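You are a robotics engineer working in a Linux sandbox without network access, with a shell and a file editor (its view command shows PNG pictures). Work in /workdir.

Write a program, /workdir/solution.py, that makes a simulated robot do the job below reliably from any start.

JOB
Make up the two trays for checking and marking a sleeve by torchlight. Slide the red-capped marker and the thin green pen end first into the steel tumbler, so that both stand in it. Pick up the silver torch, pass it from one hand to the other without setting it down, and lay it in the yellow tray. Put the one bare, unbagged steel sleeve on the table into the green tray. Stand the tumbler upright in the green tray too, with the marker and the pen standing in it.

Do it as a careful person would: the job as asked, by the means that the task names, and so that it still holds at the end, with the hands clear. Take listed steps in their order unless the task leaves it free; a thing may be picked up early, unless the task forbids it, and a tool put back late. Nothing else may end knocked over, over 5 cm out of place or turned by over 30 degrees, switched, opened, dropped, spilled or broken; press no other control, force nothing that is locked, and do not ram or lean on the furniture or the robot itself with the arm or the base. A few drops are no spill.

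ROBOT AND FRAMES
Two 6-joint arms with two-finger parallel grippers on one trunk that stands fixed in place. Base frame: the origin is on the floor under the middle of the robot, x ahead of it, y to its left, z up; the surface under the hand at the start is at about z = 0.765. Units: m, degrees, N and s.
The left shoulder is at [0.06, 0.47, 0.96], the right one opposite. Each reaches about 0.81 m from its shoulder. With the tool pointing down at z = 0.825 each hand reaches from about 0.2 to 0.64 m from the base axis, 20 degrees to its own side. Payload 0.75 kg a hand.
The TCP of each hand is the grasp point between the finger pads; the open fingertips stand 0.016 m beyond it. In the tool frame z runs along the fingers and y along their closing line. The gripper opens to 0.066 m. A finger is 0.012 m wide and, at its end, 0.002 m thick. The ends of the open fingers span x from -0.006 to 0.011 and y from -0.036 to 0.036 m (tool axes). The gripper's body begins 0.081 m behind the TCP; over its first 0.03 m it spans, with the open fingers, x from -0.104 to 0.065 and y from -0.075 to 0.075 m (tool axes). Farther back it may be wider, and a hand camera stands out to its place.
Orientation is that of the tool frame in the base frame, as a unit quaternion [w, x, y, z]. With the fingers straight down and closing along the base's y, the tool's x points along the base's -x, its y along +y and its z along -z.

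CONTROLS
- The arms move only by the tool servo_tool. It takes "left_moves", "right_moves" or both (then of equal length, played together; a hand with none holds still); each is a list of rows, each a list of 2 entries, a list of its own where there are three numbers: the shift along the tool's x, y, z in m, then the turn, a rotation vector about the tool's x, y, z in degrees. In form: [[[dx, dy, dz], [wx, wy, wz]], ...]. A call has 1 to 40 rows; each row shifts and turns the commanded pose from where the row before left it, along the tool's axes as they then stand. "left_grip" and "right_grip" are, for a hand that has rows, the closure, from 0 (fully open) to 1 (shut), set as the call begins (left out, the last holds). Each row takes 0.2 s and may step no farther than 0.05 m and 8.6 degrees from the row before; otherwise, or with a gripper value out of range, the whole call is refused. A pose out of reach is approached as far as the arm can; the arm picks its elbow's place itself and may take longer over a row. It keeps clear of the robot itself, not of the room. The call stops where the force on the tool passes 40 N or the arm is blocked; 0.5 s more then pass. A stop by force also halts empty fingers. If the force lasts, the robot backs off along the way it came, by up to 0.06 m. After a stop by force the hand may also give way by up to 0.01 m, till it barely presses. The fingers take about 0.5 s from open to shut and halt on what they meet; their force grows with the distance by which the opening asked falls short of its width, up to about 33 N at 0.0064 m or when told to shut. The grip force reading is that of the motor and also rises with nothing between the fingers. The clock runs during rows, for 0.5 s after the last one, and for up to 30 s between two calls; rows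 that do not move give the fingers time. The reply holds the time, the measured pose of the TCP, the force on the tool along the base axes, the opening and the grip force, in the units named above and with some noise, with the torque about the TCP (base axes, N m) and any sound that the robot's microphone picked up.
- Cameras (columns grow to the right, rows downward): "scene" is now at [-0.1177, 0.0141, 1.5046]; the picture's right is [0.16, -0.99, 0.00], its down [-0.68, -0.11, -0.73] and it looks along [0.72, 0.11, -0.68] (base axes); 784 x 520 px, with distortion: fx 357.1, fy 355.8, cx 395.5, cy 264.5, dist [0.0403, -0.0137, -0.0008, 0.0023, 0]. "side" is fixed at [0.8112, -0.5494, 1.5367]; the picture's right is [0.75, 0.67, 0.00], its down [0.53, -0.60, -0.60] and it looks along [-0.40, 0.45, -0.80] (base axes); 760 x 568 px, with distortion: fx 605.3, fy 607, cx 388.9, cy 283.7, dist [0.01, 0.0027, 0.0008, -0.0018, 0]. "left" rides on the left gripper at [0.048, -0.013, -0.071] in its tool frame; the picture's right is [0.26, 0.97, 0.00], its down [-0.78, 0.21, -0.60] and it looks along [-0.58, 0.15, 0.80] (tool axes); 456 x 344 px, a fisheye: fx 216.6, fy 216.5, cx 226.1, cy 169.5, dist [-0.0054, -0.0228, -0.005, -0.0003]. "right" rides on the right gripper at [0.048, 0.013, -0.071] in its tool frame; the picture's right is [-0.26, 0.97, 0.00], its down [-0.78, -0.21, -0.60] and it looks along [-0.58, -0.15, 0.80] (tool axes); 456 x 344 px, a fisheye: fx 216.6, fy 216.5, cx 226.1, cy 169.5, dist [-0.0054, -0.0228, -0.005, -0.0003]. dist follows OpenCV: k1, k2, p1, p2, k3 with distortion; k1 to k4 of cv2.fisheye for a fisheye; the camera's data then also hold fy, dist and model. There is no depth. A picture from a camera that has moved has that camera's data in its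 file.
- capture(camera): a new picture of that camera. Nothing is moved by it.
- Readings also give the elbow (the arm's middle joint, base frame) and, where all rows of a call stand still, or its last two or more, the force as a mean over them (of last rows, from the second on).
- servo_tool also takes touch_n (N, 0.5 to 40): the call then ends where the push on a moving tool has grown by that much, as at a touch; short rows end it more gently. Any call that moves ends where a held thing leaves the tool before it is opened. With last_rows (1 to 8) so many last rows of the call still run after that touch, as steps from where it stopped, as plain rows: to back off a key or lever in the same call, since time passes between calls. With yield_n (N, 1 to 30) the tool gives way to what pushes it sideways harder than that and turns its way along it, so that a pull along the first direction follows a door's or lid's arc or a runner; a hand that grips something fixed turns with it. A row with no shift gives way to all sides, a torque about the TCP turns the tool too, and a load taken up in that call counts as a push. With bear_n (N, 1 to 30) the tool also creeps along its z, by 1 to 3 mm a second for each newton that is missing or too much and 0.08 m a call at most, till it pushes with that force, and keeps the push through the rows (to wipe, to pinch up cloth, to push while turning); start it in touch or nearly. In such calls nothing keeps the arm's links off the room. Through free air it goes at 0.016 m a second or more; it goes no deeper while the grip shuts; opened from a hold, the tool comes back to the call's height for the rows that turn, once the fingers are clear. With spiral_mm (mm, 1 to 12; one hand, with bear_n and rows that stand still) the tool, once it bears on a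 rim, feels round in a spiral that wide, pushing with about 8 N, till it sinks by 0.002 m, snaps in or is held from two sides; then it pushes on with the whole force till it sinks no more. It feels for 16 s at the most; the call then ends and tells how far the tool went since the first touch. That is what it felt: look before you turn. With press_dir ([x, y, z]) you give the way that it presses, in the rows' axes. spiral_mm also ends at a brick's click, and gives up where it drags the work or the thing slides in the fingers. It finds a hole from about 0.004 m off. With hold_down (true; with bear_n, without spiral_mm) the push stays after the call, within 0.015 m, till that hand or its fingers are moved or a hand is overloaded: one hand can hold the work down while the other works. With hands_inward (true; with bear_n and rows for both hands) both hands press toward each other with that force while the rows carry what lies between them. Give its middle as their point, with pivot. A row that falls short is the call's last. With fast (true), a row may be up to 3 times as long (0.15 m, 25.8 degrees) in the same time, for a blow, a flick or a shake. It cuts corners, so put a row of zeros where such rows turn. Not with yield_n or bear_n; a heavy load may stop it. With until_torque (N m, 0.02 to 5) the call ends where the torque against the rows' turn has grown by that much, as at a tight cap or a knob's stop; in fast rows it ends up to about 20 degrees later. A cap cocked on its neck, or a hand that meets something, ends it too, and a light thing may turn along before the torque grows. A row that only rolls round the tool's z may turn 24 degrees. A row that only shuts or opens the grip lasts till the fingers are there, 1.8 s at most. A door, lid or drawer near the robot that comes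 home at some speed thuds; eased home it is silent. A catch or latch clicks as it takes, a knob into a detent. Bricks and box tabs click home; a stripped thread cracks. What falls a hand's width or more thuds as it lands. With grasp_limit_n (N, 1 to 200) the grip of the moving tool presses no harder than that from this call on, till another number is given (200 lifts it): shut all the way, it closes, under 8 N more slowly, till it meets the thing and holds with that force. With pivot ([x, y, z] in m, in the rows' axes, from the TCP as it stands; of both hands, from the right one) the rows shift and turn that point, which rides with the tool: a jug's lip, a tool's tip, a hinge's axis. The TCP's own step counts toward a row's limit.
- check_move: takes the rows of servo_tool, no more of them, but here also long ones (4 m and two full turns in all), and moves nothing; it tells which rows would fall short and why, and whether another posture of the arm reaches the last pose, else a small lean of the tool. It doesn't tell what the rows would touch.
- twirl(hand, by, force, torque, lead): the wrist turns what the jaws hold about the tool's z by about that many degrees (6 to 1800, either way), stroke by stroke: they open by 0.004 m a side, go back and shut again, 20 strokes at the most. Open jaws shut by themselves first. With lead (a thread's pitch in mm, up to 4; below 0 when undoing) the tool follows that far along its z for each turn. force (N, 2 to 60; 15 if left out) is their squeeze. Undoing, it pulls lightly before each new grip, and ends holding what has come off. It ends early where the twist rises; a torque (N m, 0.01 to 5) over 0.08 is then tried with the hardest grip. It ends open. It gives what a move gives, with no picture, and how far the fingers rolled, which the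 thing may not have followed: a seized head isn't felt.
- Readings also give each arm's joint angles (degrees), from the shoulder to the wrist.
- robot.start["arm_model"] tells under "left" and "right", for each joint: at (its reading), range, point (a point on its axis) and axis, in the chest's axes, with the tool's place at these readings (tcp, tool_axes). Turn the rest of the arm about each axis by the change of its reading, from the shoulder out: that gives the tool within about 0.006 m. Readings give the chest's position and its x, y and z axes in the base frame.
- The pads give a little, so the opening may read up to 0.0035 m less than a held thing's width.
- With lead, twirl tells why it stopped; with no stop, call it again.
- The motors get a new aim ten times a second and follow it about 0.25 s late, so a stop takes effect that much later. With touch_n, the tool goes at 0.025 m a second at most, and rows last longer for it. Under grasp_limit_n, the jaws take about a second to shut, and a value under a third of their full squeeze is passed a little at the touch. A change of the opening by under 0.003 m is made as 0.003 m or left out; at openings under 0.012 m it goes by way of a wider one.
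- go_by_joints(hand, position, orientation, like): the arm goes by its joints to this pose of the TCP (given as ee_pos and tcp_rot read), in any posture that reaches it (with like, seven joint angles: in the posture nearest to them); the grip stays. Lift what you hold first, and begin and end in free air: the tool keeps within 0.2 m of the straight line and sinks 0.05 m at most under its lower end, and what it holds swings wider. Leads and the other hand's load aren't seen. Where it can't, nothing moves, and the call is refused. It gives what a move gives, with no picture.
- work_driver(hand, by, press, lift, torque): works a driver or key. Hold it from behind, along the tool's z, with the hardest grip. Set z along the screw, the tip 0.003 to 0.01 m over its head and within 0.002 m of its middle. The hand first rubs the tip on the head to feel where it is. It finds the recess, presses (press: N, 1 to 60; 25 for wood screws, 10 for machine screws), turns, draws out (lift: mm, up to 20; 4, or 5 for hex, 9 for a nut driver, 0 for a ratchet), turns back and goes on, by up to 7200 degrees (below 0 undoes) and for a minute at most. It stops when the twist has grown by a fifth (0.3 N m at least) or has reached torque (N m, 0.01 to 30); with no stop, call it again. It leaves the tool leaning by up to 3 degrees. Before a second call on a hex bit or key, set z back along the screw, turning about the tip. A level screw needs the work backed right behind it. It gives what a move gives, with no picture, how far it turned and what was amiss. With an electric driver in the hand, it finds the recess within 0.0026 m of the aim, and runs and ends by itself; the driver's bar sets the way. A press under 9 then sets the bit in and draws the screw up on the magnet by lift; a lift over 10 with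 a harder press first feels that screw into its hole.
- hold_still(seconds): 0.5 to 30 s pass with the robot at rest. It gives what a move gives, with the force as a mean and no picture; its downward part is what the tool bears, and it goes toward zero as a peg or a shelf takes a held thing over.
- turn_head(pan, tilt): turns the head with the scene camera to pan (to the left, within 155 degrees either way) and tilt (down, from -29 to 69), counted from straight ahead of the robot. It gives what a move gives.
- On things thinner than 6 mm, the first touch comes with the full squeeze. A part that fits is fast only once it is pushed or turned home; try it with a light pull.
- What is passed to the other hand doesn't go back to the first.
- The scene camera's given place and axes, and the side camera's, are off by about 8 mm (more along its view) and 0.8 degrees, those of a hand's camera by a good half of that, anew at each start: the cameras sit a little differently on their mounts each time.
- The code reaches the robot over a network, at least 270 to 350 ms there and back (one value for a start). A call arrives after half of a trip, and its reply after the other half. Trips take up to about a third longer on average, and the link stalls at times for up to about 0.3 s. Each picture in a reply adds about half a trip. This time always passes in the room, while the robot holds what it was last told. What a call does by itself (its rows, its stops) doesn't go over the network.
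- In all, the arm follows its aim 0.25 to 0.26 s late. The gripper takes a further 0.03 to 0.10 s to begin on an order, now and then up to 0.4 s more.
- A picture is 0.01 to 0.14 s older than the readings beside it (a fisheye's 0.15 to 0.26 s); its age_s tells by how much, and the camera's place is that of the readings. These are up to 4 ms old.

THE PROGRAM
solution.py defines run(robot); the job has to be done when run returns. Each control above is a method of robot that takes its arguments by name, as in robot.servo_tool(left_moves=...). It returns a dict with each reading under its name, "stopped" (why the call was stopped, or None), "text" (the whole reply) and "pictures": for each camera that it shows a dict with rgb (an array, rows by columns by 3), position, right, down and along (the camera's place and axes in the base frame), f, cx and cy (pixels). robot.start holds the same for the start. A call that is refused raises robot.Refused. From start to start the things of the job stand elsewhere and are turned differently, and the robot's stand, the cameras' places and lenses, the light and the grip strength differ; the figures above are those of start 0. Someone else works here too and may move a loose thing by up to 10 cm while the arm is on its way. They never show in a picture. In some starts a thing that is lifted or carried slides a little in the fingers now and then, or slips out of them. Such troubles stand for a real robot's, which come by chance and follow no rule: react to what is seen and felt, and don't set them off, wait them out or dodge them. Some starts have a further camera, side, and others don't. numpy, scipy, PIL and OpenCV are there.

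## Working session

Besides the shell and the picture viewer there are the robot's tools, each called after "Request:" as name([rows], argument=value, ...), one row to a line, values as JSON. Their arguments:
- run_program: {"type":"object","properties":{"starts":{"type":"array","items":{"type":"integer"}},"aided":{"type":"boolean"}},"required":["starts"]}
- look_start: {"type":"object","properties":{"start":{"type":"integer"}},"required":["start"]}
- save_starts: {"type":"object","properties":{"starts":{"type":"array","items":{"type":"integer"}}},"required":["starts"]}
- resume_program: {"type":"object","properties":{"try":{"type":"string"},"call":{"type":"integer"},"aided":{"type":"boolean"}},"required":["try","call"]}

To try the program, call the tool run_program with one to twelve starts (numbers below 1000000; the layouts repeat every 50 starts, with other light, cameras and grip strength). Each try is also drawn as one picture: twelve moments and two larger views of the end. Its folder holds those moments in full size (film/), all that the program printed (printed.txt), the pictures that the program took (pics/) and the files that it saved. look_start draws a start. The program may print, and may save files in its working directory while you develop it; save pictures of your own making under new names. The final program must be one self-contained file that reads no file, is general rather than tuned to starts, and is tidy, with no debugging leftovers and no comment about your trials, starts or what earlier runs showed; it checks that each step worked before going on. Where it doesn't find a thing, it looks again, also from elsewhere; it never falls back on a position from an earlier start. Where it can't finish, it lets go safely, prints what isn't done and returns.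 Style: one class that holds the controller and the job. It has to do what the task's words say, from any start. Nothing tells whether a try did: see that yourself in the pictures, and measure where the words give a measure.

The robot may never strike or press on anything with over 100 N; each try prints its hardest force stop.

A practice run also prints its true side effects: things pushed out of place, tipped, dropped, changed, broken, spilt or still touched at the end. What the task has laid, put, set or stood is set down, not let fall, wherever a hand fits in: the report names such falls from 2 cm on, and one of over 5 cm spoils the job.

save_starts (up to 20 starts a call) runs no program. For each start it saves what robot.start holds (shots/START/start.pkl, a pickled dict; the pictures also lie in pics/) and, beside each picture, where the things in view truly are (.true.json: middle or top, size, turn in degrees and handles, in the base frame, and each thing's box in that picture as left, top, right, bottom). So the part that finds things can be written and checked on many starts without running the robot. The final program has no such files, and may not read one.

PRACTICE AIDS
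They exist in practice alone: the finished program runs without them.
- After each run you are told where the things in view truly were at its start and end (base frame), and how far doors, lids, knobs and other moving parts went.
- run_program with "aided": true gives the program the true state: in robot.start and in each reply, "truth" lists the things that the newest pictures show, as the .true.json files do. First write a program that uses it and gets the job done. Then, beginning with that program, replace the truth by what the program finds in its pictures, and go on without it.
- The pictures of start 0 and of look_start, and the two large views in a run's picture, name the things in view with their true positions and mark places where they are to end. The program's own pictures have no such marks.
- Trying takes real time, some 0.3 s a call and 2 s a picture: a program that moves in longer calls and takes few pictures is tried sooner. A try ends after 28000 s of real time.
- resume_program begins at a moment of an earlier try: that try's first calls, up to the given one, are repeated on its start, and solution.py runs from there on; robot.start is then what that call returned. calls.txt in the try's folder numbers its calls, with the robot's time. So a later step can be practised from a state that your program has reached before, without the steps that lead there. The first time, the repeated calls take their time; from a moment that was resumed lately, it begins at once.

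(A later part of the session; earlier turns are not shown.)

```bash
cd /workdir && sed -n 1,560p src/e_job.py
```

```text
# --------------------------------------------------------------------- job

GOALS = {"marker": "tumbler", "pen": "tumbler", "torch": "yellow tray", "sleeve": "green tray", "tumbler": "green tray"}
MIDDLE, ANYWHERE, OTHER_HAND = "middle of the table", "nearest free place", "other hand"
STEPS_A_THING = 20
PARKED = {hand: pose(SHOULDER[hand] + (0.22, 0, 0.10), DOWN) for hand in HANDS}
HEAD_VIEWS = ((0, 48), (-25, 52), (25, 52))
WORK_X, WORK_Y, STORE_X = (0.285, 0.76), (-0.8, 0.8), 0.67
PLATFORM_X, PLATFORM_Z = 0.18, 0.84
# Standard deviations of twists: the error of the head's camera; that of a hand at its usual place,
# which comes from offsets of the joints; the rest of it, which wanders with the posture.
HEAD_ERROR = np.r_[0.008, 0.008, 0.008, [1.0 * DEG] * 3]
HAND_ERROR = np.r_[0.0022, 0.0022, 0.0022, [2.8 * DEG] * 3]
HAND_DRIFT = np.r_[0.003, 0.003, 0.003, [0.7 * DEG] * 3]
MOUNT_ERROR = np.r_[0.0045, 0.0035, 0.0045, [0.4 * DEG] * 3]
MODEL_ERROR = np.r_[0.001, 0.001, 0.001, [1.2 * DEG] * 3]


class Setback(Exception):
    """A move or a step did not work; it may on another go."""


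class Job:
    """The controller of both arms, what it knows of the table, and the steps of the job."""

    def __init__(self, robot):
        self.robot, self.reading = robot, robot.start
        self.lag = {hand: (LAG_RISING + LAG_FALLING) / 2 for hand in HANDS}
        self.ordered_gap = dict.fromkeys(HANDS, WIDEST)
        self.mount, self.last_posture = {}, {hand: self.posture(hand) for hand in HANDS}
        # The filter's state: the head's error twist, each arm's joint offsets and error twist,
        # and each thing's x, y and yaw.
        doubts = {"scene": np.diag(HEAD_ERROR), **dict.fromkeys(SHAPES, np.eye(3))}
        for hand in HANDS:
            usual = sway(hand, joints(hand, pose(SHOULDER[hand] + (0.43, 0, -0.01), DOWN)))
            doubts[hand] = block_diag(np.linalg.solve(usual, np.diag(HAND_ERROR)), np.diag(HAND_DRIFT))
        ends = np.cumsum([len(doubt) for doubt in doubts.values()])
        self.part = {name: np.arange(end - len(doubts[name]), end) for name, end in zip(doubts, ends)}
        self.state = np.zeros(ends[-1])
        self.cov = block_diag(*(doubt @ doubt.T for doubt in doubts.values()))
        self.resting = set()    # things whose place on the table or in a tray is known
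        self.held = {}          # thing: its hand, its pose in the tool's frame, the opening that frees it, its goals
        self.standing = {}      # pen: its pose in the tumbler's frame
        self.evidence = {name: np.zeros(len(STANCES[name])) for name in PENS}
        self.blocked = {name: [] for name in GOALS}    # places on a thing where the fingers met something else
        self.missed = {name: [] for name in SHAPES}    # places where a close look did not find a thing
        self.relayed, self.checked = set(), set()      # things set down half way; things seen at their goal
        self.regrasped = set()                         # things let go again because they sat badly in the fingers
        self.fallen = set()                            # things that lie where they fell, not where they were put
        self.blind = set()                             # hands whose camera is washed out
        self.tipped, self.torch_taker = False, None

    # ------------------------------------------------------- what is where

    def read_pose(self, hand):
        w, *xyz = self.reading[f"{hand}_tcp_rot"]
        return pose(self.reading[f"{hand}_ee_pos"], Rotation.from_quat([*xyz, w]).as_matrix())

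    def posture(self, hand):
        return joints(hand, self.read_pose(hand))

    def reached(self, hand, angles):
        """Where the tool truly is when the joints read these angles, as far as the errors are known."""
        offsets, twist = self.state[self.part[hand]].reshape(2, 6)
        return twisted(forward(hand, angles + offsets), twist)

    def angles(self, hand, poses):
        """The readings of the joints at which the tool truly has these poses."""
        offsets, twist = self.state[self.part[hand]].reshape(2, 6)
        return joints(hand, twisted(poses, -twist)) - offsets

    def tool(self, hand):
        return self.reached(hand, self.posture(hand))

    def opening(self, hand):
        return self.reading[f"{hand}_grip_width"]

    def load(self, hand):
        return next((name for name, hold in self.held.items() if hold.hand == hand), None)

    def is_tipped(self, name):
        return name == "tumbler" and self.tipped

    def form(self, name):
        return TIPPED_TUMBLER if self.is_tipped(name) else SHAPES[name]

    def known(self):
        placed = {*self.resting, *self.held}
        return [name for name in SHAPES if name in placed or name in self.standing and "tumbler" in placed]

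    def tray_under(self, point):
        return next((tray for tray in TRAYS if tray in self.resting
                     and (abs(carry(inverse(self.pose_of(tray)), point[None])[0, :2]) < TRAY_FOOT).all()), None)

    def pose_of(self, name):
        if name in self.held:
            return self.tool(self.held[name].hand) @ self.held[name].pose
        if name in self.standing:
            return self.pose_of("tumbler") @ self.standing[name]
        x, y, yaw = self.state[self.part[name]]
        raised = name not in TRAYS and self.tray_under(vec(x, y, TABLE)) is not None
        return resting(self.form(name), x, y, yaw, TABLE + TRAY_FLOOR * raised)

    def skin(self, name):
        """Points on a thing and on all that stands in it, in its own frame."""
        contents = [carry(at, SHAPES[pen].skin) for pen, at in self.standing.items() if name == "tumbler"]
        return np.vstack([SHAPES[name].skin, *contents])

    def height(self, name):
        """How far the lowest point of a thing is above the table."""
        return carry(self.pose_of(name), SHAPES[name].skin)[:, 2].min() - TABLE

    def note_resting(self, name, at, doubt):
        """Start a thing's place afresh, within doubt metres of that pose."""
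        if name == "tumbler":
            self.tipped = bool(at[2, 2] < 0.5)
            self.standing = {} if self.tipped else self.standing
        part, heading = self.part[name], at[:2, 2 if self.form(name).period == 360 else 0]
        self.state[part] = *at[:2, 3], np.arctan2(heading[1], heading[0])
        self.cov[part], self.cov[:, part] = 0, 0
        self.cov[part, part] = np.array([doubt, doubt, 10 * doubt]) ** 2
        self.resting.add(name)

    def note_dropped(self, hand):
        """What the hand held has slipped out: it is expected under where it was."""
        name = self.load(hand)
        if name:
            if self.height(name) > 0.02:
                self.fallen.add(name)
            self.note_resting(name, self.pose_of(name), 0.005)
            del self.held[name]
            self.stir()

    def note_missed(self, name):
        """A close look has not found a thing at its place."""
        if name in self.resting:
            self.missed[name].append(self.pose_of(name)[:3, 3])
            self.resting.remove(name)

    def is_in(self, name, goal):
        """Whether all of a thing that is lower than the rim of that tray or tumbler is inside it."""
        skin = carry(inverse(self.pose_of(goal)) @ self.pose_of(name), SHAPES[name].skin)
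        low = skin[skin[:, 2] < SHAPES[goal].walls[-1, 0] - 0.01, :2]
        return bool(np.all(abs(low) < np.add(TRAY_RIM, 0.003) if goal in TRAYS else np.hypot(*low.T) < 0.042))

    def is_done(self, name):
        goal = GOALS[name]
        if name in PENS:
            return name in self.standing
        if name in self.fallen or self.is_tipped(name) or not {name, goal} <= self.resting:
            return False
        if not self.is_in(name, goal):
            return False
        if name == "sleeve":
            leaves_room = abs((inverse(self.pose_of(goal)) @ self.pose_of(name))[0, 3]) > 0.02
            return leaves_room or self.is_done("tumbler")
        return name != "torch" or self.torch_taker is not None

    # ------------------------------------------------------------- looking

    def calibrate(self, hand):
        """Find how the hand's camera sits on its mount from where it sees the open fingers."""
        view = analyse(self.robot.start["pictures"][hand])
        view.pose = inverse(self.read_pose(hand)) @ view.pose
        if np.percentile(view.lens["rgb"].min(2)[view.free > 0], 45) > 250:
            self.blind.add(hand)
        fingers = fit(view, OPEN_FINGERS, np.eye(4), np.diag(MOUNT_ERROR))
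        self.mount[hand] = inverse(fingers.pose) @ view.pose if fingers.score > 0.6 else view.pose

    def drift(self, hand):
        """Forget as much of a hand's error twist as its arm has moved."""
        posture, part = self.posture(hand), self.part[hand][6:]
        kept = np.exp(-0.005 - np.linalg.norm((posture - self.last_posture[hand]) * (1, 1, 1, 0.5, 0.5, 0.3)) / 3)
        self.state[part] *= kept
        self.cov[part] *= kept
        self.cov[:, part] *= kept
        self.cov[part, part] += (1 - kept ** 2) * HAND_DRIFT ** 2
        self.last_posture[hand] = posture

    def aim(self, view):
        """Give the view its camera's pose, as far as the errors are known."""
        if view.camera in HANDS:
            view.pose = self.tool(view.camera) @ self.mount[view.camera]
        else:
            view.pose = twisted(camera_pose(view.lens), self.state[self.part["scene"]])

    def link(self, view, carrier, point):
        """The twist of a point that rides with the head or a hand, for each change of the filter's state."""
        link, part = np.zeros((6, len(self.state))), self.part[carrier]
        link[:, part[-6:]] = np.eye(6)
        if carrier in HANDS:
            link[:, part[:6]] = sway(carrier, self.posture(carrier) + self.state[part[:6]])
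        origin = self.tool(carrier) if carrier in HANDS else view.pose
        link[:3] += np.cross(link[3:].T, point - origin[:3, 3]).T
        return link

    def uncover(self, view, name, searching=False):
        """Mark the part of the view in which neither hands nor nearer things hide this thing.
        A search leaves out all other things but the trays; that for the green pen, the green tray too."""
        def away(thing):
            return np.linalg.norm(carry(self.pose_of(thing), SHAPES[thing].skin).mean(0) - view.pose[:3, 3])

        placed = {*self.resting, *self.held}
        view.free = view.clear.copy()
        for thing in placed - {name, *TRAYS}:
            if searching or away(thing) < away(name) + 0.1 * (name in TRAYS):
                hide(view, carry(self.pose_of(thing), self.skin(thing) if thing in self.held else SHAPES[thing].skin))
        if searching and name in self.standing:
            hide(view, carry(self.pose_of("tumbler"), np.vstack([0.06 * circle(12) + z * UP for z in (0.1, 0.145)])))
        if name == "pen" and name not in self.held and "green tray" in placed:
            hide(view, carry(self.pose_of("green tray"), SHAPES["green tray"].skin))

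    def take_view(self, camera):
        view = analyse(self.robot.capture(camera=camera)["pictures"][camera])
        view.camera = camera
        for hand in HANDS:
            self.drift(hand)
        self.aim(view)
        for hand in HANDS:
            for side, sections in itertools.product((-1, 1), (np.s_[:32], np.s_[28:])):
                hide(view, carry(self.tool(hand), finger_points(side, self.opening(hand))[sections]))
            if hand != camera:
                hide(view, carry(self.tool(hand), HAND_BODY))
        view.clear = view.free
        return view

    def sight(self, view, name, leeway=1.0, least=0.5):
        """Fit a thing near its known place, at rest or in the other hand, and let the filter learn from it."""
        at, form, hold = self.pose_of(name), self.form(name), self.held.get(name)
        link = -self.link(view, view.camera, at[:3, 3])
        if hold:
            link += self.link(view, hold.hand, at[:3, 3])
        else:
            link[[0, 1, 5], self.part[name]] = 1
        depth = 0.012 * (at[:3, 3] - view.pose[:3, 3])
        doubt = link @ self.cov @ link.T + np.diag(((2.5 if hold else 1) * MODEL_ERROR) ** 2)
        doubt[:3, :3] += np.outer(depth, depth)
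        found = fit(view, form, at, leeway * np.linalg.cholesky(doubt).T, 0.25 if hold else least)
        if found.score < form.sure or found.strain > 4.5:
            return False
        gain = self.cov @ link.T @ np.linalg.inv(np.eye(6) + found.info @ doubt)
        self.state += gain @ found.pull
        self.cov -= gain @ found.info @ link @ self.cov
        self.cov = (self.cov + self.cov.T) / 2
        self.aim(view)
        return True

    def best_fit(self, view, name, form):
        """The best sure fit of a shape on the table, as far as the view shows it well, or only around the
        thing's known place; or None. The steel things beyond STORE_X are stock."""
        like_stock = name == "sleeve" or name == "tumbler" and name not in self.resting
        step, farthest = 0.008 + 0.004 * (name in TRAYS), STORE_X if like_stock else WORK_X[1]
        x, y = grid(np.arange(WORK_X[0], farthest, step), np.arange(*WORK_Y, step))
        points = vec(x, y, TABLE + 0.012)
        near = np.linalg.norm(points - view.pose[:3, 3], axis=1) < (0.42 if view.camera in HANDS else 1.3)
        if name in self.resting:
            near &= np.linalg.norm((points - self.pose_of(name)[:3, 3])[:, :2], axis=1) < 0.13
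        near &= promising(view, form, points)
        yaws = np.arange(0, form.period, 12) * DEG if form.period else self.state[self.part[name][2:]]
        place, yaw = grid(np.flatnonzero(near), yaws)
        least = 0.85 if name == "tumbler" else 0.65
        fits = search(view, form, resting(form, x[place], y[place], yaw), step, least) if near.any() else []
        for found, missed in itertools.product(fits, self.missed[name]):
            found.score -= 0.08 * (np.linalg.norm(found.pose[:3, 3] - missed) < 0.035)
        fits = [found for found in fits
                if found.share > least - 0.1 and found.score > form.sure and found.pose[0, 3] > WORK_X[0]]
        return max(fits, key=lambda found: found.score, default=None)

    def discover(self, view, name):
        """Search the view for a thing. A tumbler that has been moved or has fallen may lie on its side;
        as a standing one looks much like a lying one, that has to fit far better."""
        self.uncover(view, name, searching=True)
        found = self.best_fit(view, name, SHAPES[name] if name == "tumbler" and self.standing else SHAPES[name].sought)
        if name == "tumbler" and name in self.resting | self.fallen and (self.tipped or view.camera not in HANDS):
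            lying = self.best_fit(view, name, TIPPED_TUMBLER.sought)
            found = lying if not found or lying and lying.score > found.score + 0.27 else found
        if not found:
            return False
        self.standing.pop(name, None)
        self.note_resting(name, found.pose, 0.02)
< truncated lines 283-300 >
... least)
            turned.score -= 0.02 + 0.17 * abs(swing)
            settled = max(settled, turned, key=lambda found: found.score)
        sure = SHAPES[name].sure if name in PENS else 0.3
        slipped.score -= 0.08 + (0.05 if settled.score > sure else 0.015) * slipped.strain ** 2
        found = max(settled, slipped, key=lambda found: found.score)
        hold.seen = found.score > sure
        if hold.seen:
            hold.pose = found.seat
        return hold.seen

    def has_swung(self, name):
        """Look with the head whether a rod has swung about the pads, too far for the camera of its hand."""
        hold, view = self.held[name], self.take_view("scene")
        seats = pose(0 * UP, about_y(np.arange(10) * 36 * DEG)) @ hold.seat
        fits = [self.fit_held(view, name, seat, SWING_PLAY, 0.7) for seat in seats]
        found = max(fits, key=lambda found: found.score)
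        swung = found.score > max(fits[0].score + 0.05, SHAPES[name].sought.sure)
        if swung:
            hold.pose = found.seat
        return swung

    def sight_standing(self, view, name):
        """Weigh the stances of a pen in the tumbler, by what shows above the rim and through the mouth.
        Gives whether the pen shows there."""
        tumbler = self.pose_of("tumbler")
        points, places, votes = stripe_votes(view, name, tumbler @ STANCES[name])
        points, eye = carry(inverse(tumbler), points), carry(inverse(tumbler), view.pose[None, :3, 3])[0]
        part = (TUMBLER_HEIGHT - points[..., 2:]) / np.maximum(eye[2] - points[..., 2:], 1e-3)
        shown = (part[..., 0] < 0) | (np.linalg.norm((points + part * (eye - points))[..., :2], axis=-1) < 0.033)
        view.free = view.clear.copy()
        if name == "pen" and "marker" in self.standing:
            hide(view, carry(self.pose_of("marker"), SHAPES["marker"].skin), 1)
        score = (votes * shown * sample(view.free, places)).sum(1)
        stands = score.max() > STANDS[name] * (0.6 if name in self.standing else 1)
        if stands or name in self.standing:
            self.evidence[name] = np.maximum(self.evidence[name] - self.evidence[name].max(), -2.5) + score
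            upturned = STANCES[name][:, 2, 2] * self.standing.get(name, 0 * DOWN)[2, 2] < 0
            self.standing[name] = STANCES[name][(self.evidence[name] - 4 * upturned).argmax()]
        return stands

    def stir(self):
        """The pens in the tumbler may have been moved: earlier views count for little."""
        self.evidence = {name: 0.3 * evidence for name, evidence in self.evidence.items()}

    def look(self, camera, *wanted):
        """Take a picture and better the places of all that it shows. Gives the names of what is seen.
        A blind hand has to trust what the other cameras have seen; the head looks at its load."""
        if camera in self.blind:
            for name in self.held:
                view = self.take_view("scene")
                self.uncover(view, name)
                self.sight(view, name)
            return {*wanted, *self.held} & {*self.known()}
        view, seen, missing = self.take_view(camera), set(), []
        for name, hold in self.held.items():
            self.uncover(view, name)
            if self.sight_held(view, name) if hold.hand == camera else name in wanted and self.sight(view, name):
                seen.add(name)
        for name in SHAPES:
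            if name in self.resting:
                if name in wanted:
                    self.cov[self.part[name], self.part[name]] += np.array([0.003, 0.003, 0.03]) ** 2
                self.uncover(view, name)
                share = self.share(view, name)
                may_lie = name == "tumbler" and name in self.fallen and camera not in HANDS
                if share > 0.35 and not may_lie and self.sight(view, name):
                    seen.add(name)
                elif share > 0.8 or name in wanted:
                    missing.append(name)
            elif name in wanted and name not in (*self.held, *PENS):
                missing.append(name)
        seen.update([name for name in missing if self.discover(view, name)])
        for name in PENS:
            if name not in (*self.resting, *self.held):
                stands = "tumbler" in seen and not self.tipped and self.sight_standing(view, name)
                if name in wanted and self.discover(view, name) or stands:
                    seen.add(name)
        return seen

    def share(self, view, name):
        at = self.pose_of(name)
        if view.camera in HANDS and np.linalg.norm(at[:3, 3] - view.pose[:3, 3]) > 0.42:
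            return 0
        return agreement(view, self.form(name), at[None])[1][0]

    def last_look(self, name, goal):
        """See once more how a thing sits in the fingers. Gives whether its goal is in place or out of sight."""
        if self.held[name].hand in self.blind:
            return name in self.look(self.held[name].hand)
        view = self.take_view(self.held[name].hand)
        self.uncover(view, name)
        if not self.sight_held(view, name):
            raise Setback(f"the {name} is not seen in the fingers")
        self.uncover(view, goal)
        return self.share(view, goal) < 0.25 or self.sight(view, goal, least=0.25)

    def inspect(self, hand, name, near, *also):
        """Look at a thing from a pose that differs from near no more than a good view needs, and
        from a second one if it or the things also wanted do not show; a standing pen is seen best
        from the side. Gives the names of what is seen."""
        lens, load, steps = self.robot.start["pictures"][hand], self.load(hand), np.arange(-3, 4) * 0.04
        pitches = (-20, -10, 0, 10, 20) if load == "tumbler" else (-20, 0, 20, 40)
        x, y, z, pitch = grid(steps, steps, steps[1:-1], DEG * np.array(pitches))
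        poses = shifted(near, vec(x, y, z)) @ pose(0 * UP, about_y(pitch))
        blank = Record(lens=lens, pose=self.mount[hand], free=lens_mask(lens))
        for side in (-1, 1):
            hide(blank, finger_points(side, self.opening(hand)), 8)
        if load:
            hide(blank, carry(self.held[load].pose, self.skin(load)), 8)
        eyes, at = poses @ self.mount[hand], self.pose_of(name)
        points, bearings = carry(inverse(eyes) @ at, self.skin(name)), unit((eyes - at)[:, :2, 3])
        hidden = 1 - sample(blank.free, pixels(lens, points)).mean(1)
        far = np.maximum(np.linalg.norm(points.mean(1), axis=1) - 0.27, 0)
        arm = joint_cost(self.angles(hand, poses))
        costs = 8 * np.sqrt(x * x + y * y + z * z) + 1.2 * abs(pitch) + 10 * far
        costs += 0.3 * arm + IMPOSSIBLE * (arm > IMPOSSIBLE)
        for pen in map(self.pose_of, {*also} & {*self.standing}):
            costs += 10 * (unit((eyes - pen)[:, :3, 3] - 0.04 * UP) @ pen[:3, 2]) ** 2
        if load and name in TRAYS:
            costs += 2 * hidden + 10 * np.maximum(hidden - 0.4, 0) + 15 * np.maximum(z, 0)
        else:
            costs += 6 * hidden
        seen = set()
        for _ in range(2):
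            best, _ = cheapest(costs, lambda some: self.passing_cost(hand, poses[some]), 40)
            if best is None or {name, *also} <= seen:
                break
            self.travel(hand, poses[best])
            seen |= self.look(hand, name, *also)
            costs += 4 * (np.linalg.norm((poses - poses[best])[:, :3, 3], axis=1) < 0.09)
            costs += 2 * (bearings @ bearings[best] > 0.85)
        return seen

    def overlook(self, name):
        """Look down on the place of a thing with the nearer hand that sees. Gives the names of what is seen."""
        place = self.pose_of(name)[:3, 3]
        hand = min(HANDS, key=lambda hand: (hand in self.blind, np.linalg.norm(place - SHOULDER[hand])))
        x, y, _ = place - SHOULDER[hand]
        axes = about_z(np.arctan2(y, x))
        self.park(other(hand))
        near = pose(SHOULDER[hand] + axes @ (min(np.hypot(x, y) - 0.06, 0.46), 0, 0), axes @ DOWN)
        return self.inspect(hand, "tumbler" if name in self.standing else name, near, name)

    def look_round(self, names, pan, tilt):
        """Look with the head, past the parked hands. Gives the names of what is seen."""
        for hand in HANDS:
            self.park(hand)
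        if np.abs(np.subtract(self.reading["head pan, tilt"], (pan, tilt))).max() > 1:
            self.reading = self.robot.turn_head(pan=pan, tilt=tilt)
            self.cov[self.part["scene"], self.part["scene"]] += (HEAD_ERROR / 2) ** 2
        return self.look("scene", *names)

    def locate(self, *names):
        """See where these things are: with the head; with a hand where they were; then all over
        the table with the head and the hands. Gives the set of those that are not found.
        While the tumbler lies tipped, pens are not sought: they may be in it."""
        lost = set(names) - self.look_round(names, *HEAD_VIEWS[0])
        lost -= {*PENS} if self.tipped else set()
        for name in self.known():
            if name in lost:
                lost -= self.overlook(name)
        self.resting -= lost
        for pan, tilt in HEAD_VIEWS:
            if lost:
                lost -= self.look_round(lost, pan, tilt)
        for hand, swing in itertools.product(HANDS, (55, 25, -5)):
            if lost and hand not in self.blind:
                self.park(other(hand))
                axes = about_z(swing * DEG * (1 if hand == "right" else -1))
                self.travel(hand, pose(SHOULDER[hand] + axes @ (0.38, 0, 0.05), axes @ DOWN))
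                lost -= self.look(hand, *lost)
        return lost

    # -------------------------------------------------------------- moving

    def room(self, hand, points, skip):
        """The least distance from each set of points to the other hand and to the things not skipped."""
        room = np.full(points.shape[:-1], 0.05)
        low, high = points.reshape(-1, 3).min(0) - 0.16, points.reshape(-1, 3).max(0) + 0.16
        for name in self.known():
            at = self.pose_of(name)
            if name not in skip and not (name in self.standing and "tumbler" in skip) \
                    and (low < at[:3, 3]).all() and (at[:3, 3] < high).all():
                room = np.minimum(room, distance(name, at, points) + 0.004 * (name in self.standing))
        partner = self.tool(other(hand))
        if (low - 0.1 < partner[:3, 3]).all() and (partner[:3, 3] < high + 0.1).all():
            tree = cKDTree(carry(partner, hand_points(self.opening(other(hand)))))
            room = np.minimum(room, tree.query(points, distance_upper_bound=0.06)[0] - 0.005)
        return room.min(-1)

    def hand_room(self, hand, poses, gap, skip=()):
        """The room around the hand at these poses; its fingertips may touch the table."""
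        local = hand_points(gap)
        points = carry(poses, local)
        height = points[..., 2] - TABLE + np.maximum(0.013 - 0.6 * (TIP_Z - local[..., 2]), 0)
        platform = np.maximum(points[..., 0] - PLATFORM_X, points[..., 2] - PLATFORM_Z)
        room = np.minimum(self.room(hand, points, skip), np.minimum(height, platform).min(-1))
        for pen in self.standing if "tumbler" in {*self.known()} - {*skip} else ():
            room = np.minimum(room, body_distance(carry(inverse(poses) @ self.pose_of(pen), PEN_AXIS)).min(-1) - 0.004)
        return room

    def passing_cost(self, hand, poses):
        """The cost of bringing the hand, as it is and with its load, through these poses.
        Wherever pens might lean out of the tumbler, or the torch might swing, is better kept clear too."""
        name, points = self.load(hand), carry(poses, hand_points(self.opening(hand)))
        room = self.hand_room(hand, poses, self.opening(hand), [name])
        if name:
            load = carry(poses @ self.held[name].pose, self.skin(name))
            room = np.minimum.reduce([room, self.room(hand, load, [name]), load[..., 2].min(-1) - TABLE])
            points = np.concatenate([points, load], -2)
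        cost = pinch_cost(room, 0.03)
        if name == "torch":
            cost = cost + 0.25 * pinch_cost(self.room(hand, carry(poses, TORCH_SWING), [name]), 0.02)
        if self.standing and "tumbler" in self.resting:
            x, y, z = np.moveaxis(points - self.pose_of("tumbler")[:3, 3], -1, 0)
            cost = cost + 2 * np.clip(1 - np.maximum(np.hypot(x, y) - 0.052, z - 0.14).min(-1) / 0.015, 0, 1)
        return cost

    def reach_cost(self, hand, stations, load=None):
        """The cost for the arm of passing each row of tool poses in turn. The sleeve is heavy for a stretched arm."""
        angles = self.angles(hand, stations)
        burden = (load == "sleeve") * np.clip((64 - angles[..., 2] / DEG) / 3, 0, 4) ** 2
        return (joint_cost(angles) + burden).max(-1) + 2 * (np.diff(angles, axis=-2)[..., 3:] ** 2).sum((-1, -2))

    def command(self, hand, aims, gap=None):
        """Send the rows that lead the commanded pose through these joint angles."""
        rows = np.stack(row_steps(forward(hand, aims)), 1).round(6).tolist()
        grip = {}
        if gap is not None:
            self.ordered_gap[hand], grip[f"{hand}_grip"] = gap, float(np.clip(1 - gap / WIDEST, 0, 1))
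        for first in range(0, len(rows), 40):
            try:
                self.reading = self.robot.servo_tool(**{f"{hand}_moves": rows[first:first + 40]}, **grip)
            except self.robot.Refused as refusal:
                raise Setback(f"a move of the {hand} hand was refused: {refusal}") from refusal
            if self.reading["stopped"]:
                self.lag[hand] = (LAG_RISING + LAG_FALLING) / 2
                if "left the tool" in self.reading["stopped"]:
                    self.note_dropped(hand)
                raise Setback(f"the {hand} hand was {self.reading['stopped']}")

    def set_grip(self, hand, gap):
        self.command(hand, np.tile(self.posture(hand), (2, 1)), gap)

    def follow(self, hand, via, pace, gap=None):
        """Move through these joint angles, easing in and out, by pace metres a row at most.
        Each joint's command leads it by its lag. Gives the last command."""
        path = between(np.vstack([self.posture(hand), via]), np.linspace(0, 1, 300))
        aims = [path[0] - self.lag[hand]]
        for angles, step in zip(path[1:], np.diff(path, axis=0)):
            settled = np.where(step > 0, LAG_RISING, LAG_FALLING)
            self.lag[hand] = settled + (self.lag[hand] - settled) * np.exp(-abs(step) / (0.06 * DEG))
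            aims.append(angles - self.lag[hand])
        shifts, turns = row_steps(forward(hand, np.array(aims)))
        rows = np.maximum(np.linalg.norm(shifts, axis=1) / pace, np.linalg.norm(turns, axis=1) / 7.5)
        marks = np.r_[0, np.cumsum(rows)]
        eased = marks[-1] * (1 - np.cos(np.linspace(0, np.pi, int(marks[-1] * np.pi / 2) + 3))) / 2
        self.command(hand, between(np.array(aims), eased, marks), gap)
        return aims[-1]
```

```bash
cd /workdir && sed -n 561,830p src/e_job.py
```

```text
    def slide(self, hand, goal, pace=0.015, gap=None):
        """Move the tool to a pose along a straight line."""
        start = self.tool(hand)
        twist = np.r_[goal[:3, 3] - start[:3, 3], turn_of(goal[:3, :3] @ start[:3, :3].T)]
        via = self.angles(hand, twisted(start, np.linspace(0, 1, 11)[:, None] * twist))
        if np.abs(np.diff(via, axis=0)).max() > 25 * DEG:
            raise Setback(f"the {hand} wrist cannot follow the line")
        return self.follow(hand, via[1:], pace, gap)

    def press(self, hand, goal, way, beyond, pace):
        """Slide to a pose and that far beyond it along the way, then take the push off again.
        Gives how far short of the pose the tool has stayed."""
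        aimed = self.slide(hand, shifted(goal, beyond * way), pace)
        short = (goal - self.tool(hand))[:3, 3] @ way
        if short > -beyond:
            self.command(hand, np.linspace(aimed, self.posture(hand) - self.lag[hand], 4))
        return short

    def travel(self, hand, goal, gap=None):
        """Move the tool to a pose through free air, rising no higher than it takes to keep clear."""
        ends = np.stack([self.tool(hand), goal])
        upward = UP + 0.3 * unit((SHOULDER[hand] - ends[:, :3, 3]) * (1, 1, 0))
        routes = []
        for top in (0, 0.86, 0.89, 0.92, 0.95, 0.98, 1.02, 1.06):
            raised = shifted(ends, np.maximum(top - ends[:, 2, 3], 0)[:, None] * upward)
            via = self.angles(hand, np.stack([ends[0], *raised, ends[1]]))
            path = between(via, np.r_[np.linspace(0, 1, 6), np.linspace(1, 2, 30), np.linspace(2, 3, 6)] / 3)
            poses = self.reached(hand, path)
            steps = np.linalg.norm(np.diff(poses[:, :3, 3], axis=0), axis=1) + 0.03 * abs(np.diff(path, axis=0)).max(1)
            cost = steps @ (1 + 4 * self.passing_cost(hand, poses[1:])) + 0.03 * joint_cost(via).sum()
            routes.append((cost, top, via))
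        self.follow(hand, min(routes)[2][1:], 0.03 if self.load(hand) else 0.04, gap)

    def park(self, hand):
        if not self.is_parked(hand):
            self.travel(hand, PARKED[hand])
        if not self.load(hand) and self.opening(hand) < WIDEST - 0.004:
            self.set_grip(hand, WIDEST)

    def is_parked(self, hand):
        return alike(self.tool(hand), PARKED[hand], 0.05, 30 * DEG)

    def draw_in(self, hand):
        """Park from the start, before the table is known: in towards the shoulder first, then round."""
        start, parked = self.posture(hand), joints(hand, PARKED[hand])
        self.follow(hand, [np.r_[start[0], parked[1:5], start[5]], parked], 0.04, WIDEST)

    # ------------------------------------------------------------ planning

    def targets_in_tumbler(self, name):
        """Poses in which a pen may be let go in the tumbler. It goes in where there is most room;
        the first leans outwards enough to sink against the rim, and so leaves room for the second."""
        tumbler = self.pose_of("tumbler")
        entries = np.vstack([0 * UP, *(radius * circle(16) for radius in (0.007, 0.014, 0.020))])
        ways = 0.4 * entries + 0.15 * UP
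        paths = carry(tumbler, 0.75 * entries[:, None] + np.linspace(0.33, 1, 12)[:, None] * ways[:, None])
        rooms = [distance(thing, self.pose_of(thing), paths).min(1) for thing in ("tumbler", *self.standing)]
        best = np.min(rooms, 0).argmax()
        leans = (4, 9, 13, 17) if self.standing else (9, 12, 16)
        towards, lean, end = grid(np.arange(24) * 15 * DEG, DEG * np.array(leans), (-1, 1))
        foot, rise = 0.75 * entries[best], tumbler[:3, :3] @ ways[best]
        cost = (0.3 if self.standing else 1.2) * (1 - np.cos(towards + self.state[self.part["tumbler"][2]]))
        if not self.standing:
            foot = vec(np.cos(towards), np.sin(towards), 0) * (0.019 - 0.093 * np.tan(lean))[:, None]
            rise, cost = 0.115 * UP, cost + 10 * (lean - lean.min())
        return Record(poses=tumbler @ in_tumbler(name, foot, towards, lean, end), cost=cost, rise=rise)

    def targets_in_middle(self, name):
        """Poses on the free table that both hands reach. A tipped tumbler is stood up there; failing that,
        it is laid with its mouth towards the robot, from where it can be."""
        x, y, yaw, lying = grid(np.arange(0.38, 0.52, 0.025), np.arange(-6, 7) * 0.025, np.arange(12) * 30 * DEG,
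                                np.arange(1 + self.is_tipped(name)))
        poses = np.where(lying[:, None, None], resting(self.form(name), x, y, yaw), resting(SHAPES[name], x, y, yaw))
        points = carry(poses, SHAPES[name].skin)
        cost = 25 * (np.hypot(x - SHOULDER["left"][0], abs(y) + SHOULDER["left"][1]) - 0.56)
        for thing in self.resting - {name}:
            margin = 0.11 if thing == "tumbler" else 0.05
            cost += pinch_cost(distance(thing, self.pose_of(thing), points).min(1), margin)
        cost += IMPOSSIBLE * np.array([self.tray_under(at[:3, 3]) is not None for at in poses])
        best = np.argsort(cost + IMPOSSIBLE * lying * (np.cos(yaw) > -0.8))[:240]
        onward = self.onward_cost(name, poses[best]) if name in PENS and "tumbler" in self.resting else 8 * lying[best]
        return Record(poses=poses[best], cost=cost[best] + onward, rise=0.055 * UP)

    def targets(self, name, goal):
        """Poses in which a thing may be set down at a goal, their costs, and the way up from them."""
        form, rise = SHAPES[name], 0.055 * UP
        if goal == "tumbler":
            return self.targets_in_tumbler(name)
        if goal == MIDDLE:
            return self.targets_in_middle(name)
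        if name == "torch":
            aside, yaw, roll = grid((-0.02, -0.01, 0, 0.01, 0.02), (0, np.pi), np.arange(48) * 7.5 * DEG)
            poses = resting(form, 0, aside, yaw, TRAY_FLOOR) @ pose(0 * UP, about_z(roll))
            return Record(poses=self.pose_of(goal) @ poses, cost=15 * abs(aside), rise=rise)
        side, shift, yaw = grid((-1, 1), (0, 0.009) if name == "tumbler" else (0,), np.arange(24) * 15 * DEG)
        along, cost = side * (0.042 + shift), 150 * shift
        if name == "sleeve":
            far_end = carry(self.pose_of(goal), vec(-along, 0, 0))
            reach = np.min([np.linalg.norm((far_end - at)[:, :2], axis=1) for at in SHOULDER.values()], 0)
            cost = 20 * np.maximum(reach - 0.55, 0)
        return Record(poses=self.pose_of(goal) @ resting(form, along, 0, yaw, TRAY_FLOOR), cost=cost, rise=rise)

    def onward_cost(self, name, poses):
        """The least cost for an arm of taking a thing from each of these poses to its goal."""
        grasps, targets = GRASPS[name], self.targets(name, GOALS[name])
        ends = poses[:, None] @ grasps.poses
        stations = np.stack([backed(ends, 0.07), ends], 2)
        costs = [self.reach_cost(hand, stations) + self.put_costs(hand, name, targets, grasps.poses)[0].min(1)
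                 for hand in HANDS]
        return np.minimum(np.min(grasps.cost + costs, (0, 2)), 8)

    def put_costs(self, hand, name, targets, grips):
        """The arm's cost for each grip (rows) at each target (columns), and the tool's poses there."""
        tools = targets.poses @ grips[:, None]
        costs = np.full(tools.shape[:2], IMPOSSIBLE)
        rising = tools[..., 2, 2]
        upright = rising < (np.maximum(rising.min(1, keepdims=True) + 0.03, -0.7) if name == "torch" else 0.15)
        ends = tools[upright]
        stations = np.stack([shifted(ends, targets.rise), ends, backed(ends, 0.07)], 1)
        costs[upright] = self.reach_cost(hand, stations, name) + 20 * np.maximum(rising[upright], 0)
        return costs + targets.cost, tools

    def plan_put(self, hand, name, goal, grips, gaps, grip_costs):
        """The best way to set a thing down with one of these grips, or None."""
        targets = self.targets(name, goal)
        costs, tools = self.put_costs(hand, name, targets, grips)
        costs += grip_costs[:, None] + self.detour(hand, tools) * (self.load(hand) == name)

        def crowding(some):
            grip, target = np.unravel_index(some, costs.shape)
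            ends, rises = tools[grip, target], np.outer((0, 0.2, 0.5, 1), targets.rise)
            stations = np.stack([shifted(ends, rises[1]), ends, backed(ends, 0.02), backed(ends, 0.05)], 1)
            load = carry(shifted(targets.poses[target][:, None], rises), SHAPES[name].skin)
            cost = (pinch_cost(self.hand_room(hand, stations, gaps[grip][:, None], [name]).min(1), 0.012)
                    + pinch_cost(self.room(hand, load, [name]).min(1) + 0.002, 0.012))
            for pen in self.standing if goal == "tumbler" else ():
                axis = carry(inverse(stations[:, :2]) @ self.pose_of(pen), PEN_AXIS)
                cost += 3 * pinch_cost(fingers_distance(axis, 0.012).min((1, 2)) - 0.006, 0.022)
            return cost

        best, cost = cheapest(costs.ravel(), crowding)
        if best is None:
            return None
        grip, target = np.unravel_index(best, costs.shape)
        return Record(hand=hand, cost=cost, grip=grip, end=tools[grip, target], rise=targets.rise)

    def detour(self, hand, poses):
        """A small cost for being far from the arm's present posture, so that plans stay put."""
        return 0.25 * np.abs(self.angles(hand, poses) - self.posture(hand)).sum(-1)

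    def plan_pick(self, hand, name, goal):
        """The best grasp of a thing from which the hand can also set it down at the goal, or None.
        A tipped tumbler is taken by its wall only if its narrow part is out of reach."""
        usual = TAKE_OVER if name in self.held else (SHIFTING if goal == MIDDLE else GRASPS)[name]
        righting = self.is_tipped(name) and self.plan_grasp(hand, name, goal, RIGHTING)
        return righting or self.plan_grasp(hand, name, goal, usual)

    def plan_grasp(self, hand, name, goal, grasps):
        grips = grasps.poses
        if name in self.held:
            facing = inverse(self.held[name].pose)[:2, 2]
            grips = pose(0 * UP, about_z(np.arctan2(facing[1], facing[0]))) @ grips
        ends = self.pose_of(name) @ grips
        stations = np.stack([backed(ends, by) for by in (0.07, 0.05, 0.03, 0.012, 0)] + [shifted(ends, 0.05 * UP)], 1)
        costs = grasps.cost + self.reach_cost(hand, stations, name) + self.detour(hand, ends) + 3 * (hand in self.blind)
        for place in self.blocked[name]:
            costs += 3 * (np.linalg.norm(grips[:, :3, 3] - place, axis=1) < 0.025)
        for pen, at in self.standing.items() if name == "tumbler" else ():
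            between_pads = carry(grips, FINGER_CORNERS * (1, 0, 1))
            costs += pinch_cost(np.maximum(distance(pen, at, between_pads).min(1), 0), 0.022)
        some = np.flatnonzero(costs < IMPOSSIBLE)
        if len(some):
            costs[some] += pinch_cost(self.hand_room(hand, stations[some, :-1], grasps.gap[some, None]).min(1), 0.012)
        some = np.argsort(costs)[:min(120, (costs < IMPOSSIBLE).sum())]
        if not len(some):
            return None
        put = self.plan_put(hand, name, goal, grips[some], grasps.gap[some], costs[some]) \
            if goal != OTHER_HAND else Record(grip=0, cost=costs[some[0]])
        if put is None:
            return None
        best = some[put.grip]
        return Record(hand=hand, name=name, goal=goal, cost=put.cost, end=ends[best], grip=grips[best],
                      gap=grasps.gap[best], grasps=grasps)

    def plan_carry(self, name, goal, hands):
        """The best pick by any of these hands, or None."""
        plans = [self.plan_pick(hand, name, goal) for hand in hands]
        return min(filter(None, plans), key=lambda plan: plan.cost, default=None)

    def plan_step(self, name):
        """The next pick for a thing: straight to its goal, or, if that is awkward, first to where
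        both hands reach it. For a pen that lies there already, the tumbler is brought nearer. None if there is none."""
        goal, hands, carriers = GOALS[name], HANDS, HANDS
        if name == "torch" and self.torch_taker:
            hands = carriers = [self.torch_taker]
        elif name == "torch":
            goal, hands = OTHER_HAND, ["left" if self.pose_of(name)[1, 3] > self.pose_of(goal)[1, 3] else "right"]
        direct = None if self.is_tipped(name) else self.plan_carry(name, goal, hands)
        if direct and (direct.cost < AWKWARD or name in self.relayed):
            return direct
        if name in PENS and name in self.relayed and "tumbler" not in self.relayed:
            name = "tumbler"
        plan = self.plan_carry(name, MIDDLE, carriers)
        return direct if direct and (plan is None or plan.cost > direct.cost) else plan

    def plan_pass(self, giver):
        """The tool's pose in which the giver best offers the torch: low, level and in the clear."""
        taker, hold = other(giver), self.held["torch"]
        facing = inverse(hold.pose)[:2, 2]
        own_roll = pose(0 * UP, about_z(np.arctan2(facing[1], facing[0])))
        x, y, z, yaw, back, roll = grid((0.36, 0.40, 0.44, 0.48), np.arange(-3, 4) * 0.04, (0.84, 0.88, 0.92, 0.97),
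                                        DEG * np.array([-25, 0, 25]), (0, np.pi), DEG * np.array([-65, -50, 50, 65]))
        poses = pose(vec(x, y, z), about_z(yaw + back) @ about_y(np.pi / 2) @ about_z(roll))
        offers = poses @ inverse(own_roll) @ inverse(hold.pose)
        costs = 12 * (z - 0.84) + self.reach_cost(giver, np.stack([offers, backed(offers, 0.07)], 1))
        some = np.flatnonzero(costs < IMPOSSIBLE)
        takes = poses[some, None] @ TAKE_OVER.poses
        later = self.put_costs(taker, "torch", self.targets("torch", GOALS["torch"]), TAKE_OVER.poses)[0].min(1)
        taking = self.reach_cost(taker, np.stack([backed(takes, 0.07), takes], 2)) + TAKE_OVER.cost + later
        taking[takes[..., 2, 2] > -0.2] = IMPOSSIBLE
        takes = takes[np.arange(len(some)), taking.argmin(1)]

        def crowding(few):
            stations = np.stack([takes[few], backed(takes[few], 0.07)], 1)
            return (pinch_cost(self.hand_room(taker, stations, WIDEST, ["torch"]).min(1), 0.03)
                    + self.passing_cost(giver, offers[some[few]])
                    + pinch_cost(self.hand_room(giver, backed(offers[some[few]], 0.06), WIDEST, ["torch"]), 0.02))

        best, _ = cheapest(costs[some] + taking.min(1), crowding) if len(some) else (None, None)
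        if best is None:
            raise Setback("there is no room to pass the torch")
        return offers[some[best]]

    # --------------------------------------------------------------- steps

    def approach(self, hand, name, goal):
        """Close in on a thing, planning anew after each look, till a close look leaves the grasp as planned.
        Where the looks go on disagreeing about the best grasp, the last one counts."""
        plan = self.plan_pick(hand, name, goal)
        for stand_off in (0.15, 0.065, 0.065, 0.065)[name in self.held:]:
            if plan and name not in self.inspect(hand, name, backed(plan.end, stand_off)):
                self.note_missed(name)
                raise Setback(f"the {name} is not where it was")
            earlier, plan = plan, self.plan_pick(hand, name, goal)
            if plan is None:
                raise Setback(f"the {hand} hand finds no grasp of the {name}")
            if stand_off < 0.1 and alike(earlier.end, plan.end, 0.03, 25 * DEG):
                break
        return plan

    def grasp(self, hand, name, goal):
        """Close the fingers of an empty hand on a thing that is to go to the goal."""
        plan = self.approach(hand, name, goal)
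        if not alike(self.tool(hand), backed(plan.end, 0.06), 0.025, 25 * DEG):
            self.set_grip(hand, plan.gap)
            self.travel(hand, backed(plan.end, 0.07))
        self.slide(hand, backed(plan.end, 0.035), 0.02, plan.gap)
        self.stir()
        if not alike(self.tool(hand), backed(plan.end, 0.035), 0.011, 10 * DEG) \
                or self.press(hand, plan.end, plan.end[:3, 2], 0.003 * (name in PENS), 0.01) > 0.008:
            self.blocked[name].append(plan.grip[:3, 3])
            raise Setback(f"the {hand} hand met something before the {name}")
        self.set_grip(hand, 0)
        least, most = plan.grasps.widths
        if self.opening(hand) > most:
            self.blocked[name].append(plan.grip[:3, 3])
        if not least <= self.opening(hand) <= most:
            raise Setback(f"the {hand} hand closed to {self.opening(hand):.3f} m on the {name}")
        seat = inverse(plan.grip)
        self.held[name] = Record(hand=hand, grasps=plan.grasps, gap=plan.gap, seat=seat, pose=seat, seen=True,
```

```bash
cd /workdir && sed -n 831,1070p src/e_job.py
```

```text
                                 goal=goal, tries=0)
        for names in (self.resting, self.checked, self.fallen):
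            names.discard(name)

    def feels_load(self, hand):
        hold = self.held.get(self.load(hand))
        return hold and self.opening(hand) >= hold.grasps.widths[0] and self.reading[f"{hand}_grasp_force"] > 5

    def check_hold(self, name):
        """Feel and look whether a thing is still in the fingers, and how it sits there."""
        hand = self.held[name].hand
        if not self.feels_load(hand):
            raise Setback(f"the {name} is no longer in the {hand} hand")
        self.look(hand)

    def lift(self, hand, height):
        """Raise the hand; a load makes the soft arm fall short at first."""
        goal = shifted(self.tool(hand), height * UP)
        for _ in range(3):
            if (goal - self.tool(hand))[2, 3] > 0.012:
                self.slide(hand, goal)

    def pick(self, plan):
        """Grasp a thing and lift it. If it does not sit in the fingers as planned, it is grasped afresh once."""
        hand, name = plan.hand, plan.name
        self.grasp(hand, name, plan.goal)
        hold = self.held[name]
        well_held = name in self.look(hand) and alike(hold.pose, hold.seat, 0.02, 20 * DEG)
        if not well_held and name not in self.regrasped:
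            self.regrasped.add(name)
            self.note_dropped(hand)
            raise Setback(f"the {name} does not sit in the {hand} hand as planned")
        self.regrasped.discard(name)
        self.lift(hand, 0.05)
        self.check_hold(name)

    def pass_torch(self):
        giver = self.held["torch"].hand
        self.travel(giver, self.plan_pass(giver))
        self.check_hold("torch")
        self.grasp(other(giver), "torch", GOALS["torch"])
        self.torch_taker = other(giver)
        self.set_grip(giver, WIDEST)
        self.slide(giver, backed(self.tool(giver), 0.07))
        self.park(giver)
        self.check_hold("torch")

    def way_down(self, name, goal):
        """Poses of the tool from above the goal to where it lets go of its load. The torch only just fits
        its tray: one end goes in first and up to the wall, then the other is lowered."""
        hold = self.held[name]
        plan = self.plan_put(hold.hand, name, goal, inverse(hold.pose)[None], np.array([hold.gap]), np.zeros(1))
        if plan is None:
            raise Setback(f"the {hold.hand} hand finds no way to set the {name} down")
        if goal != "yellow tray":
            return shifted(plan.end, np.array([plan.rise, plan.rise - 0.012 * unit(plan.rise), 0 * UP]))
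        torch, ways = plan.end @ hold.pose, []
        for along in np.outer((-1, 1), unit(torch[:3, 2] * (1, 1, 0))):
            low_end = pose(torch[:3, 3] + 0.08 * along, np.eye(3))
            tilted = low_end @ pose(0 * UP, turn(14 * DEG * np.cross(UP, along))) @ inverse(low_end) @ plan.end
            shifts = np.outer((-0.012, -0.012, 0.013, 0.008), along) + np.outer((0.055, 0.013, 0.011, 0), UP)
            ways.append(shifted(np.stack([tilted, tilted, tilted, plan.end]), shifts))
        return min(ways, key=lambda way: self.reach_cost(hold.hand, way)
                   + pinch_cost(self.hand_room(hold.hand, way, hold.gap, [name]).min(), 0.012))

    def way_aside(self, name):
        """Poses of the tool, fingers down, that set its load on the nearest free place, however it sits in them.
        They follow an arc about the lowest point of a rod, so that one that hangs is drawn out flat."""
        hold = self.held[name]
        skin = carry(hold.pose, self.skin(name))
        aside, _, depth = skin[skin[:, 2].argmax()]
        depths = TIP_Z + max(depth - TIP_Z, 0) * (np.cos(np.linspace(0, np.pi / 2, 5)) if name in RODS else np.ones(1))
        asides = np.sign(aside) * np.sqrt(aside ** 2 + depths[0] ** 2 - depths ** 2)
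        arc = pose(-vec(np.r_[aside, asides], 0, np.r_[depths[0] + 0.05, depths]), np.eye(3))
        x, y, yaw = grid(np.arange(0.36, 0.62, 0.03), np.arange(-15, 16) * 0.03, np.arange(8) * 45 * DEG)
        ways = pose(vec(x, y, TABLE), about_z(yaw) @ DOWN)[:, None] @ arc

        def crowding(some):
            return (pinch_cost(self.hand_room(hold.hand, ways[some], hold.gap, [name]).min(1), 0.012)
                    + pinch_cost(self.room(hold.hand, carry(ways[some], skin), [name]).min(1), 0.05))

        outlying = pinch_cost(ways[:, -1, 0, 3] - WORK_X[0] - 0.06, 0.06) + 60 * np.maximum(abs(y) - 0.24, 0)
        best, _ = cheapest(self.reach_cost(hold.hand, ways) + self.detour(hold.hand, ways[:, 0]) + outlying, crowding)
        if best is None:
            raise Setback(f"the {hold.hand} hand finds no free place for the {name}")
        return ways[best]

    def hover(self, name, goal):
        """Bring the held thing over a tray or the tumbler, looking on the way and once more from there.
        Gives the way down."""
        hold, way = self.held[name], self.way_down(name, goal)
        for looks_left in (2, 1, 0):
            expected = self.pose_of(goal)
            seen = self.inspect(hold.hand, goal, way[0], name)
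            if not {name, goal} <= seen or self.is_tipped(goal):
                raise Setback(f"the {hold.hand} hand does not see the {name} and the {goal} as it expects")
            way, found, seat = self.way_down(name, goal), self.pose_of(goal), hold.pose
            if np.linalg.norm((found - expected)[:3, 3]) < 0.03 or not looks_left:
                self.travel(hold.hand, way[0])
                if self.last_look(name, goal) and alike(seat, hold.pose, 0.012, 10 * DEG):
                    break
        return self.pose_of(goal) @ inverse(found) @ way @ seat @ inverse(hold.pose)

    def put(self, name, goal):
        """Set the held thing down at the goal; let go only when it is down and inside."""
        hold = self.held[name]
        if goal in SHAPES:
            way = self.hover(name, goal)
        else:
            way = self.way_aside(name) if goal == ANYWHERE else self.way_down(name, goal)
            self.travel(hold.hand, way[0])
        for station in way[1:-1]:
            self.slide(hold.hand, station, 0.012)
        short = self.press(hold.hand, way[-1], -UP, 0.003 * (name not in PENS), 0.012)
        if goal != ANYWHERE:
            if short > (0.03 if goal == "tumbler" and hold.tries > 1 else 0.015):
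                raise Setback(f"the {name} met something on its way down")
            if name == "tumbler" and goal in TRAYS and name in self.look(hold.hand) \
                    and self.pose_of(name)[2, 2] < np.cos(12 * DEG):
                raise Setback("the tumbler has come down leaning")
            if not self.feels_load(hold.hand) or goal in SHAPES and not self.is_in(name, goal):
                raise Setback(f"the {name} has not come down where it should")
        self.release(name, goal)

    def release(self, name, goal):
        at, hold = self.pose_of(name), self.held.pop(name)
        self.stir()
        if goal == "tumbler":
            self.standing[name] = inverse(self.pose_of(goal)) @ at
            self.evidence[name] *= 0
        else:
            self.note_resting(name, at, 0.005)
        if goal == MIDDLE:
            self.relayed.add(name)
        self.set_grip(hold.hand, hold.gap)
        self.slide(hold.hand, backed(self.tool(hold.hand), 0.07))

    def carry_on(self, name):
        """Bring a held thing to where it is to go; if that fails twice, or it hangs, set it back on the table."""
        hold = self.held[name]
        hold.tries += 1
        goal = hold.goal if hold.tries <= 2 else MIDDLE if hold.tries == 3 and hold.seen else ANYWHERE
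        if hold.tries > 1:
            self.locate(*{goal} & {*SHAPES})
            if name in RODS and not hold.seen and self.has_swung(name):
                goal = ANYWHERE
        if goal == OTHER_HAND:
            self.pass_torch()
        elif goal in SHAPES and goal not in self.resting:
            raise Setback(f"the {goal} is not found")
        else:
            self.put(name, goal)

    def advance(self, name):
        """Take the next step that brings a thing nearer to its goal, or see that it is there.
        Gives how many steps that counts for: a search in vain is not worth repeating often."""
        if self.tipped and GOALS[name] == "tumbler":
            name = "tumbler"
        if self.held:
            self.carry_on(*self.held)
        elif self.locate(name, GOALS[name]):
            return STEPS_A_THING // 2
        elif self.is_done(name):
            self.checked.add(name)
        elif self.tipped and GOALS[name] == "tumbler":
            return 1
        elif plan := self.plan_step(name):
            self.pick(plan)
        else:
            print(f"Setback: neither hand can take the {name}.")
            if name not in self.overlook(name):
                self.note_missed(name)
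            return STEPS_A_THING // 4
        return 1

    def recover(self, hand):
        """After a setback: lift what the hand still holds, or else ease the fingers and draw back."""
        name = self.load(hand)
        if self.feels_load(hand):
            self.lift(hand, (0.15 if name in RODS else 0.05) - self.height(name))
            return
        self.note_dropped(hand)
        if not self.is_parked(hand):
            pinching = self.opening(hand) > self.ordered_gap[hand] + 0.003 or self.reading[f"{hand}_grasp_force"] > 5
            self.set_grip(hand, self.opening(hand) + 0.02 * pinching)
            self.slide(hand, backed(self.tool(hand), 0.05))

    def attempt(self, step, *arguments):
        """Gives what the step gives, or None after a setback. From that, an empty hand draws back first."""
        try:
            return step(*arguments)
        except Setback as setback:
            print(f"Setback: {setback}.")
        for hand in sorted(HANDS, key=lambda hand: bool(self.load(hand))):
            with contextlib.suppress(Setback):
                self.recover(hand)
        return None

    def check_all(self):
        lost = self.locate(*SHAPES)
        self.checked = {name for name in GOALS if name not in lost and self.is_done(name)}

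    def undone(self):
        return [name for name in GOALS if name not in self.checked or not self.is_done(name)]

    def work(self, steps):
        """Always work at the first thing that is not seen done and has steps left; end with empty hands."""
        while names := [name for name in self.undone() if steps[name] > 0]:
            steps[names[0]] -= self.attempt(self.advance, names[0]) or 2
        for _ in range(STEPS_A_THING):
            if self.held:
                self.attempt(self.carry_on, *self.held)

    def run(self):
        for hand in HANDS:
            self.calibrate(hand)
        for hand in HANDS:
            self.attempt(self.draw_in, hand)
        self.attempt(self.check_all)
        steps = dict.fromkeys(GOALS, STEPS_A_THING)
        self.work(steps)
        self.attempt(self.check_all)
        self.work(steps)
        undone = self.undone()
        for hand in HANDS:
            self.attempt(self.park, hand)
        for name in undone:
            print(f"Not done: the {name} is not seen in the {GOALS[name]}.")
        if not undone:
            print("Done: both trays are made up.")


def run(robot):
    Job(robot).run()
```

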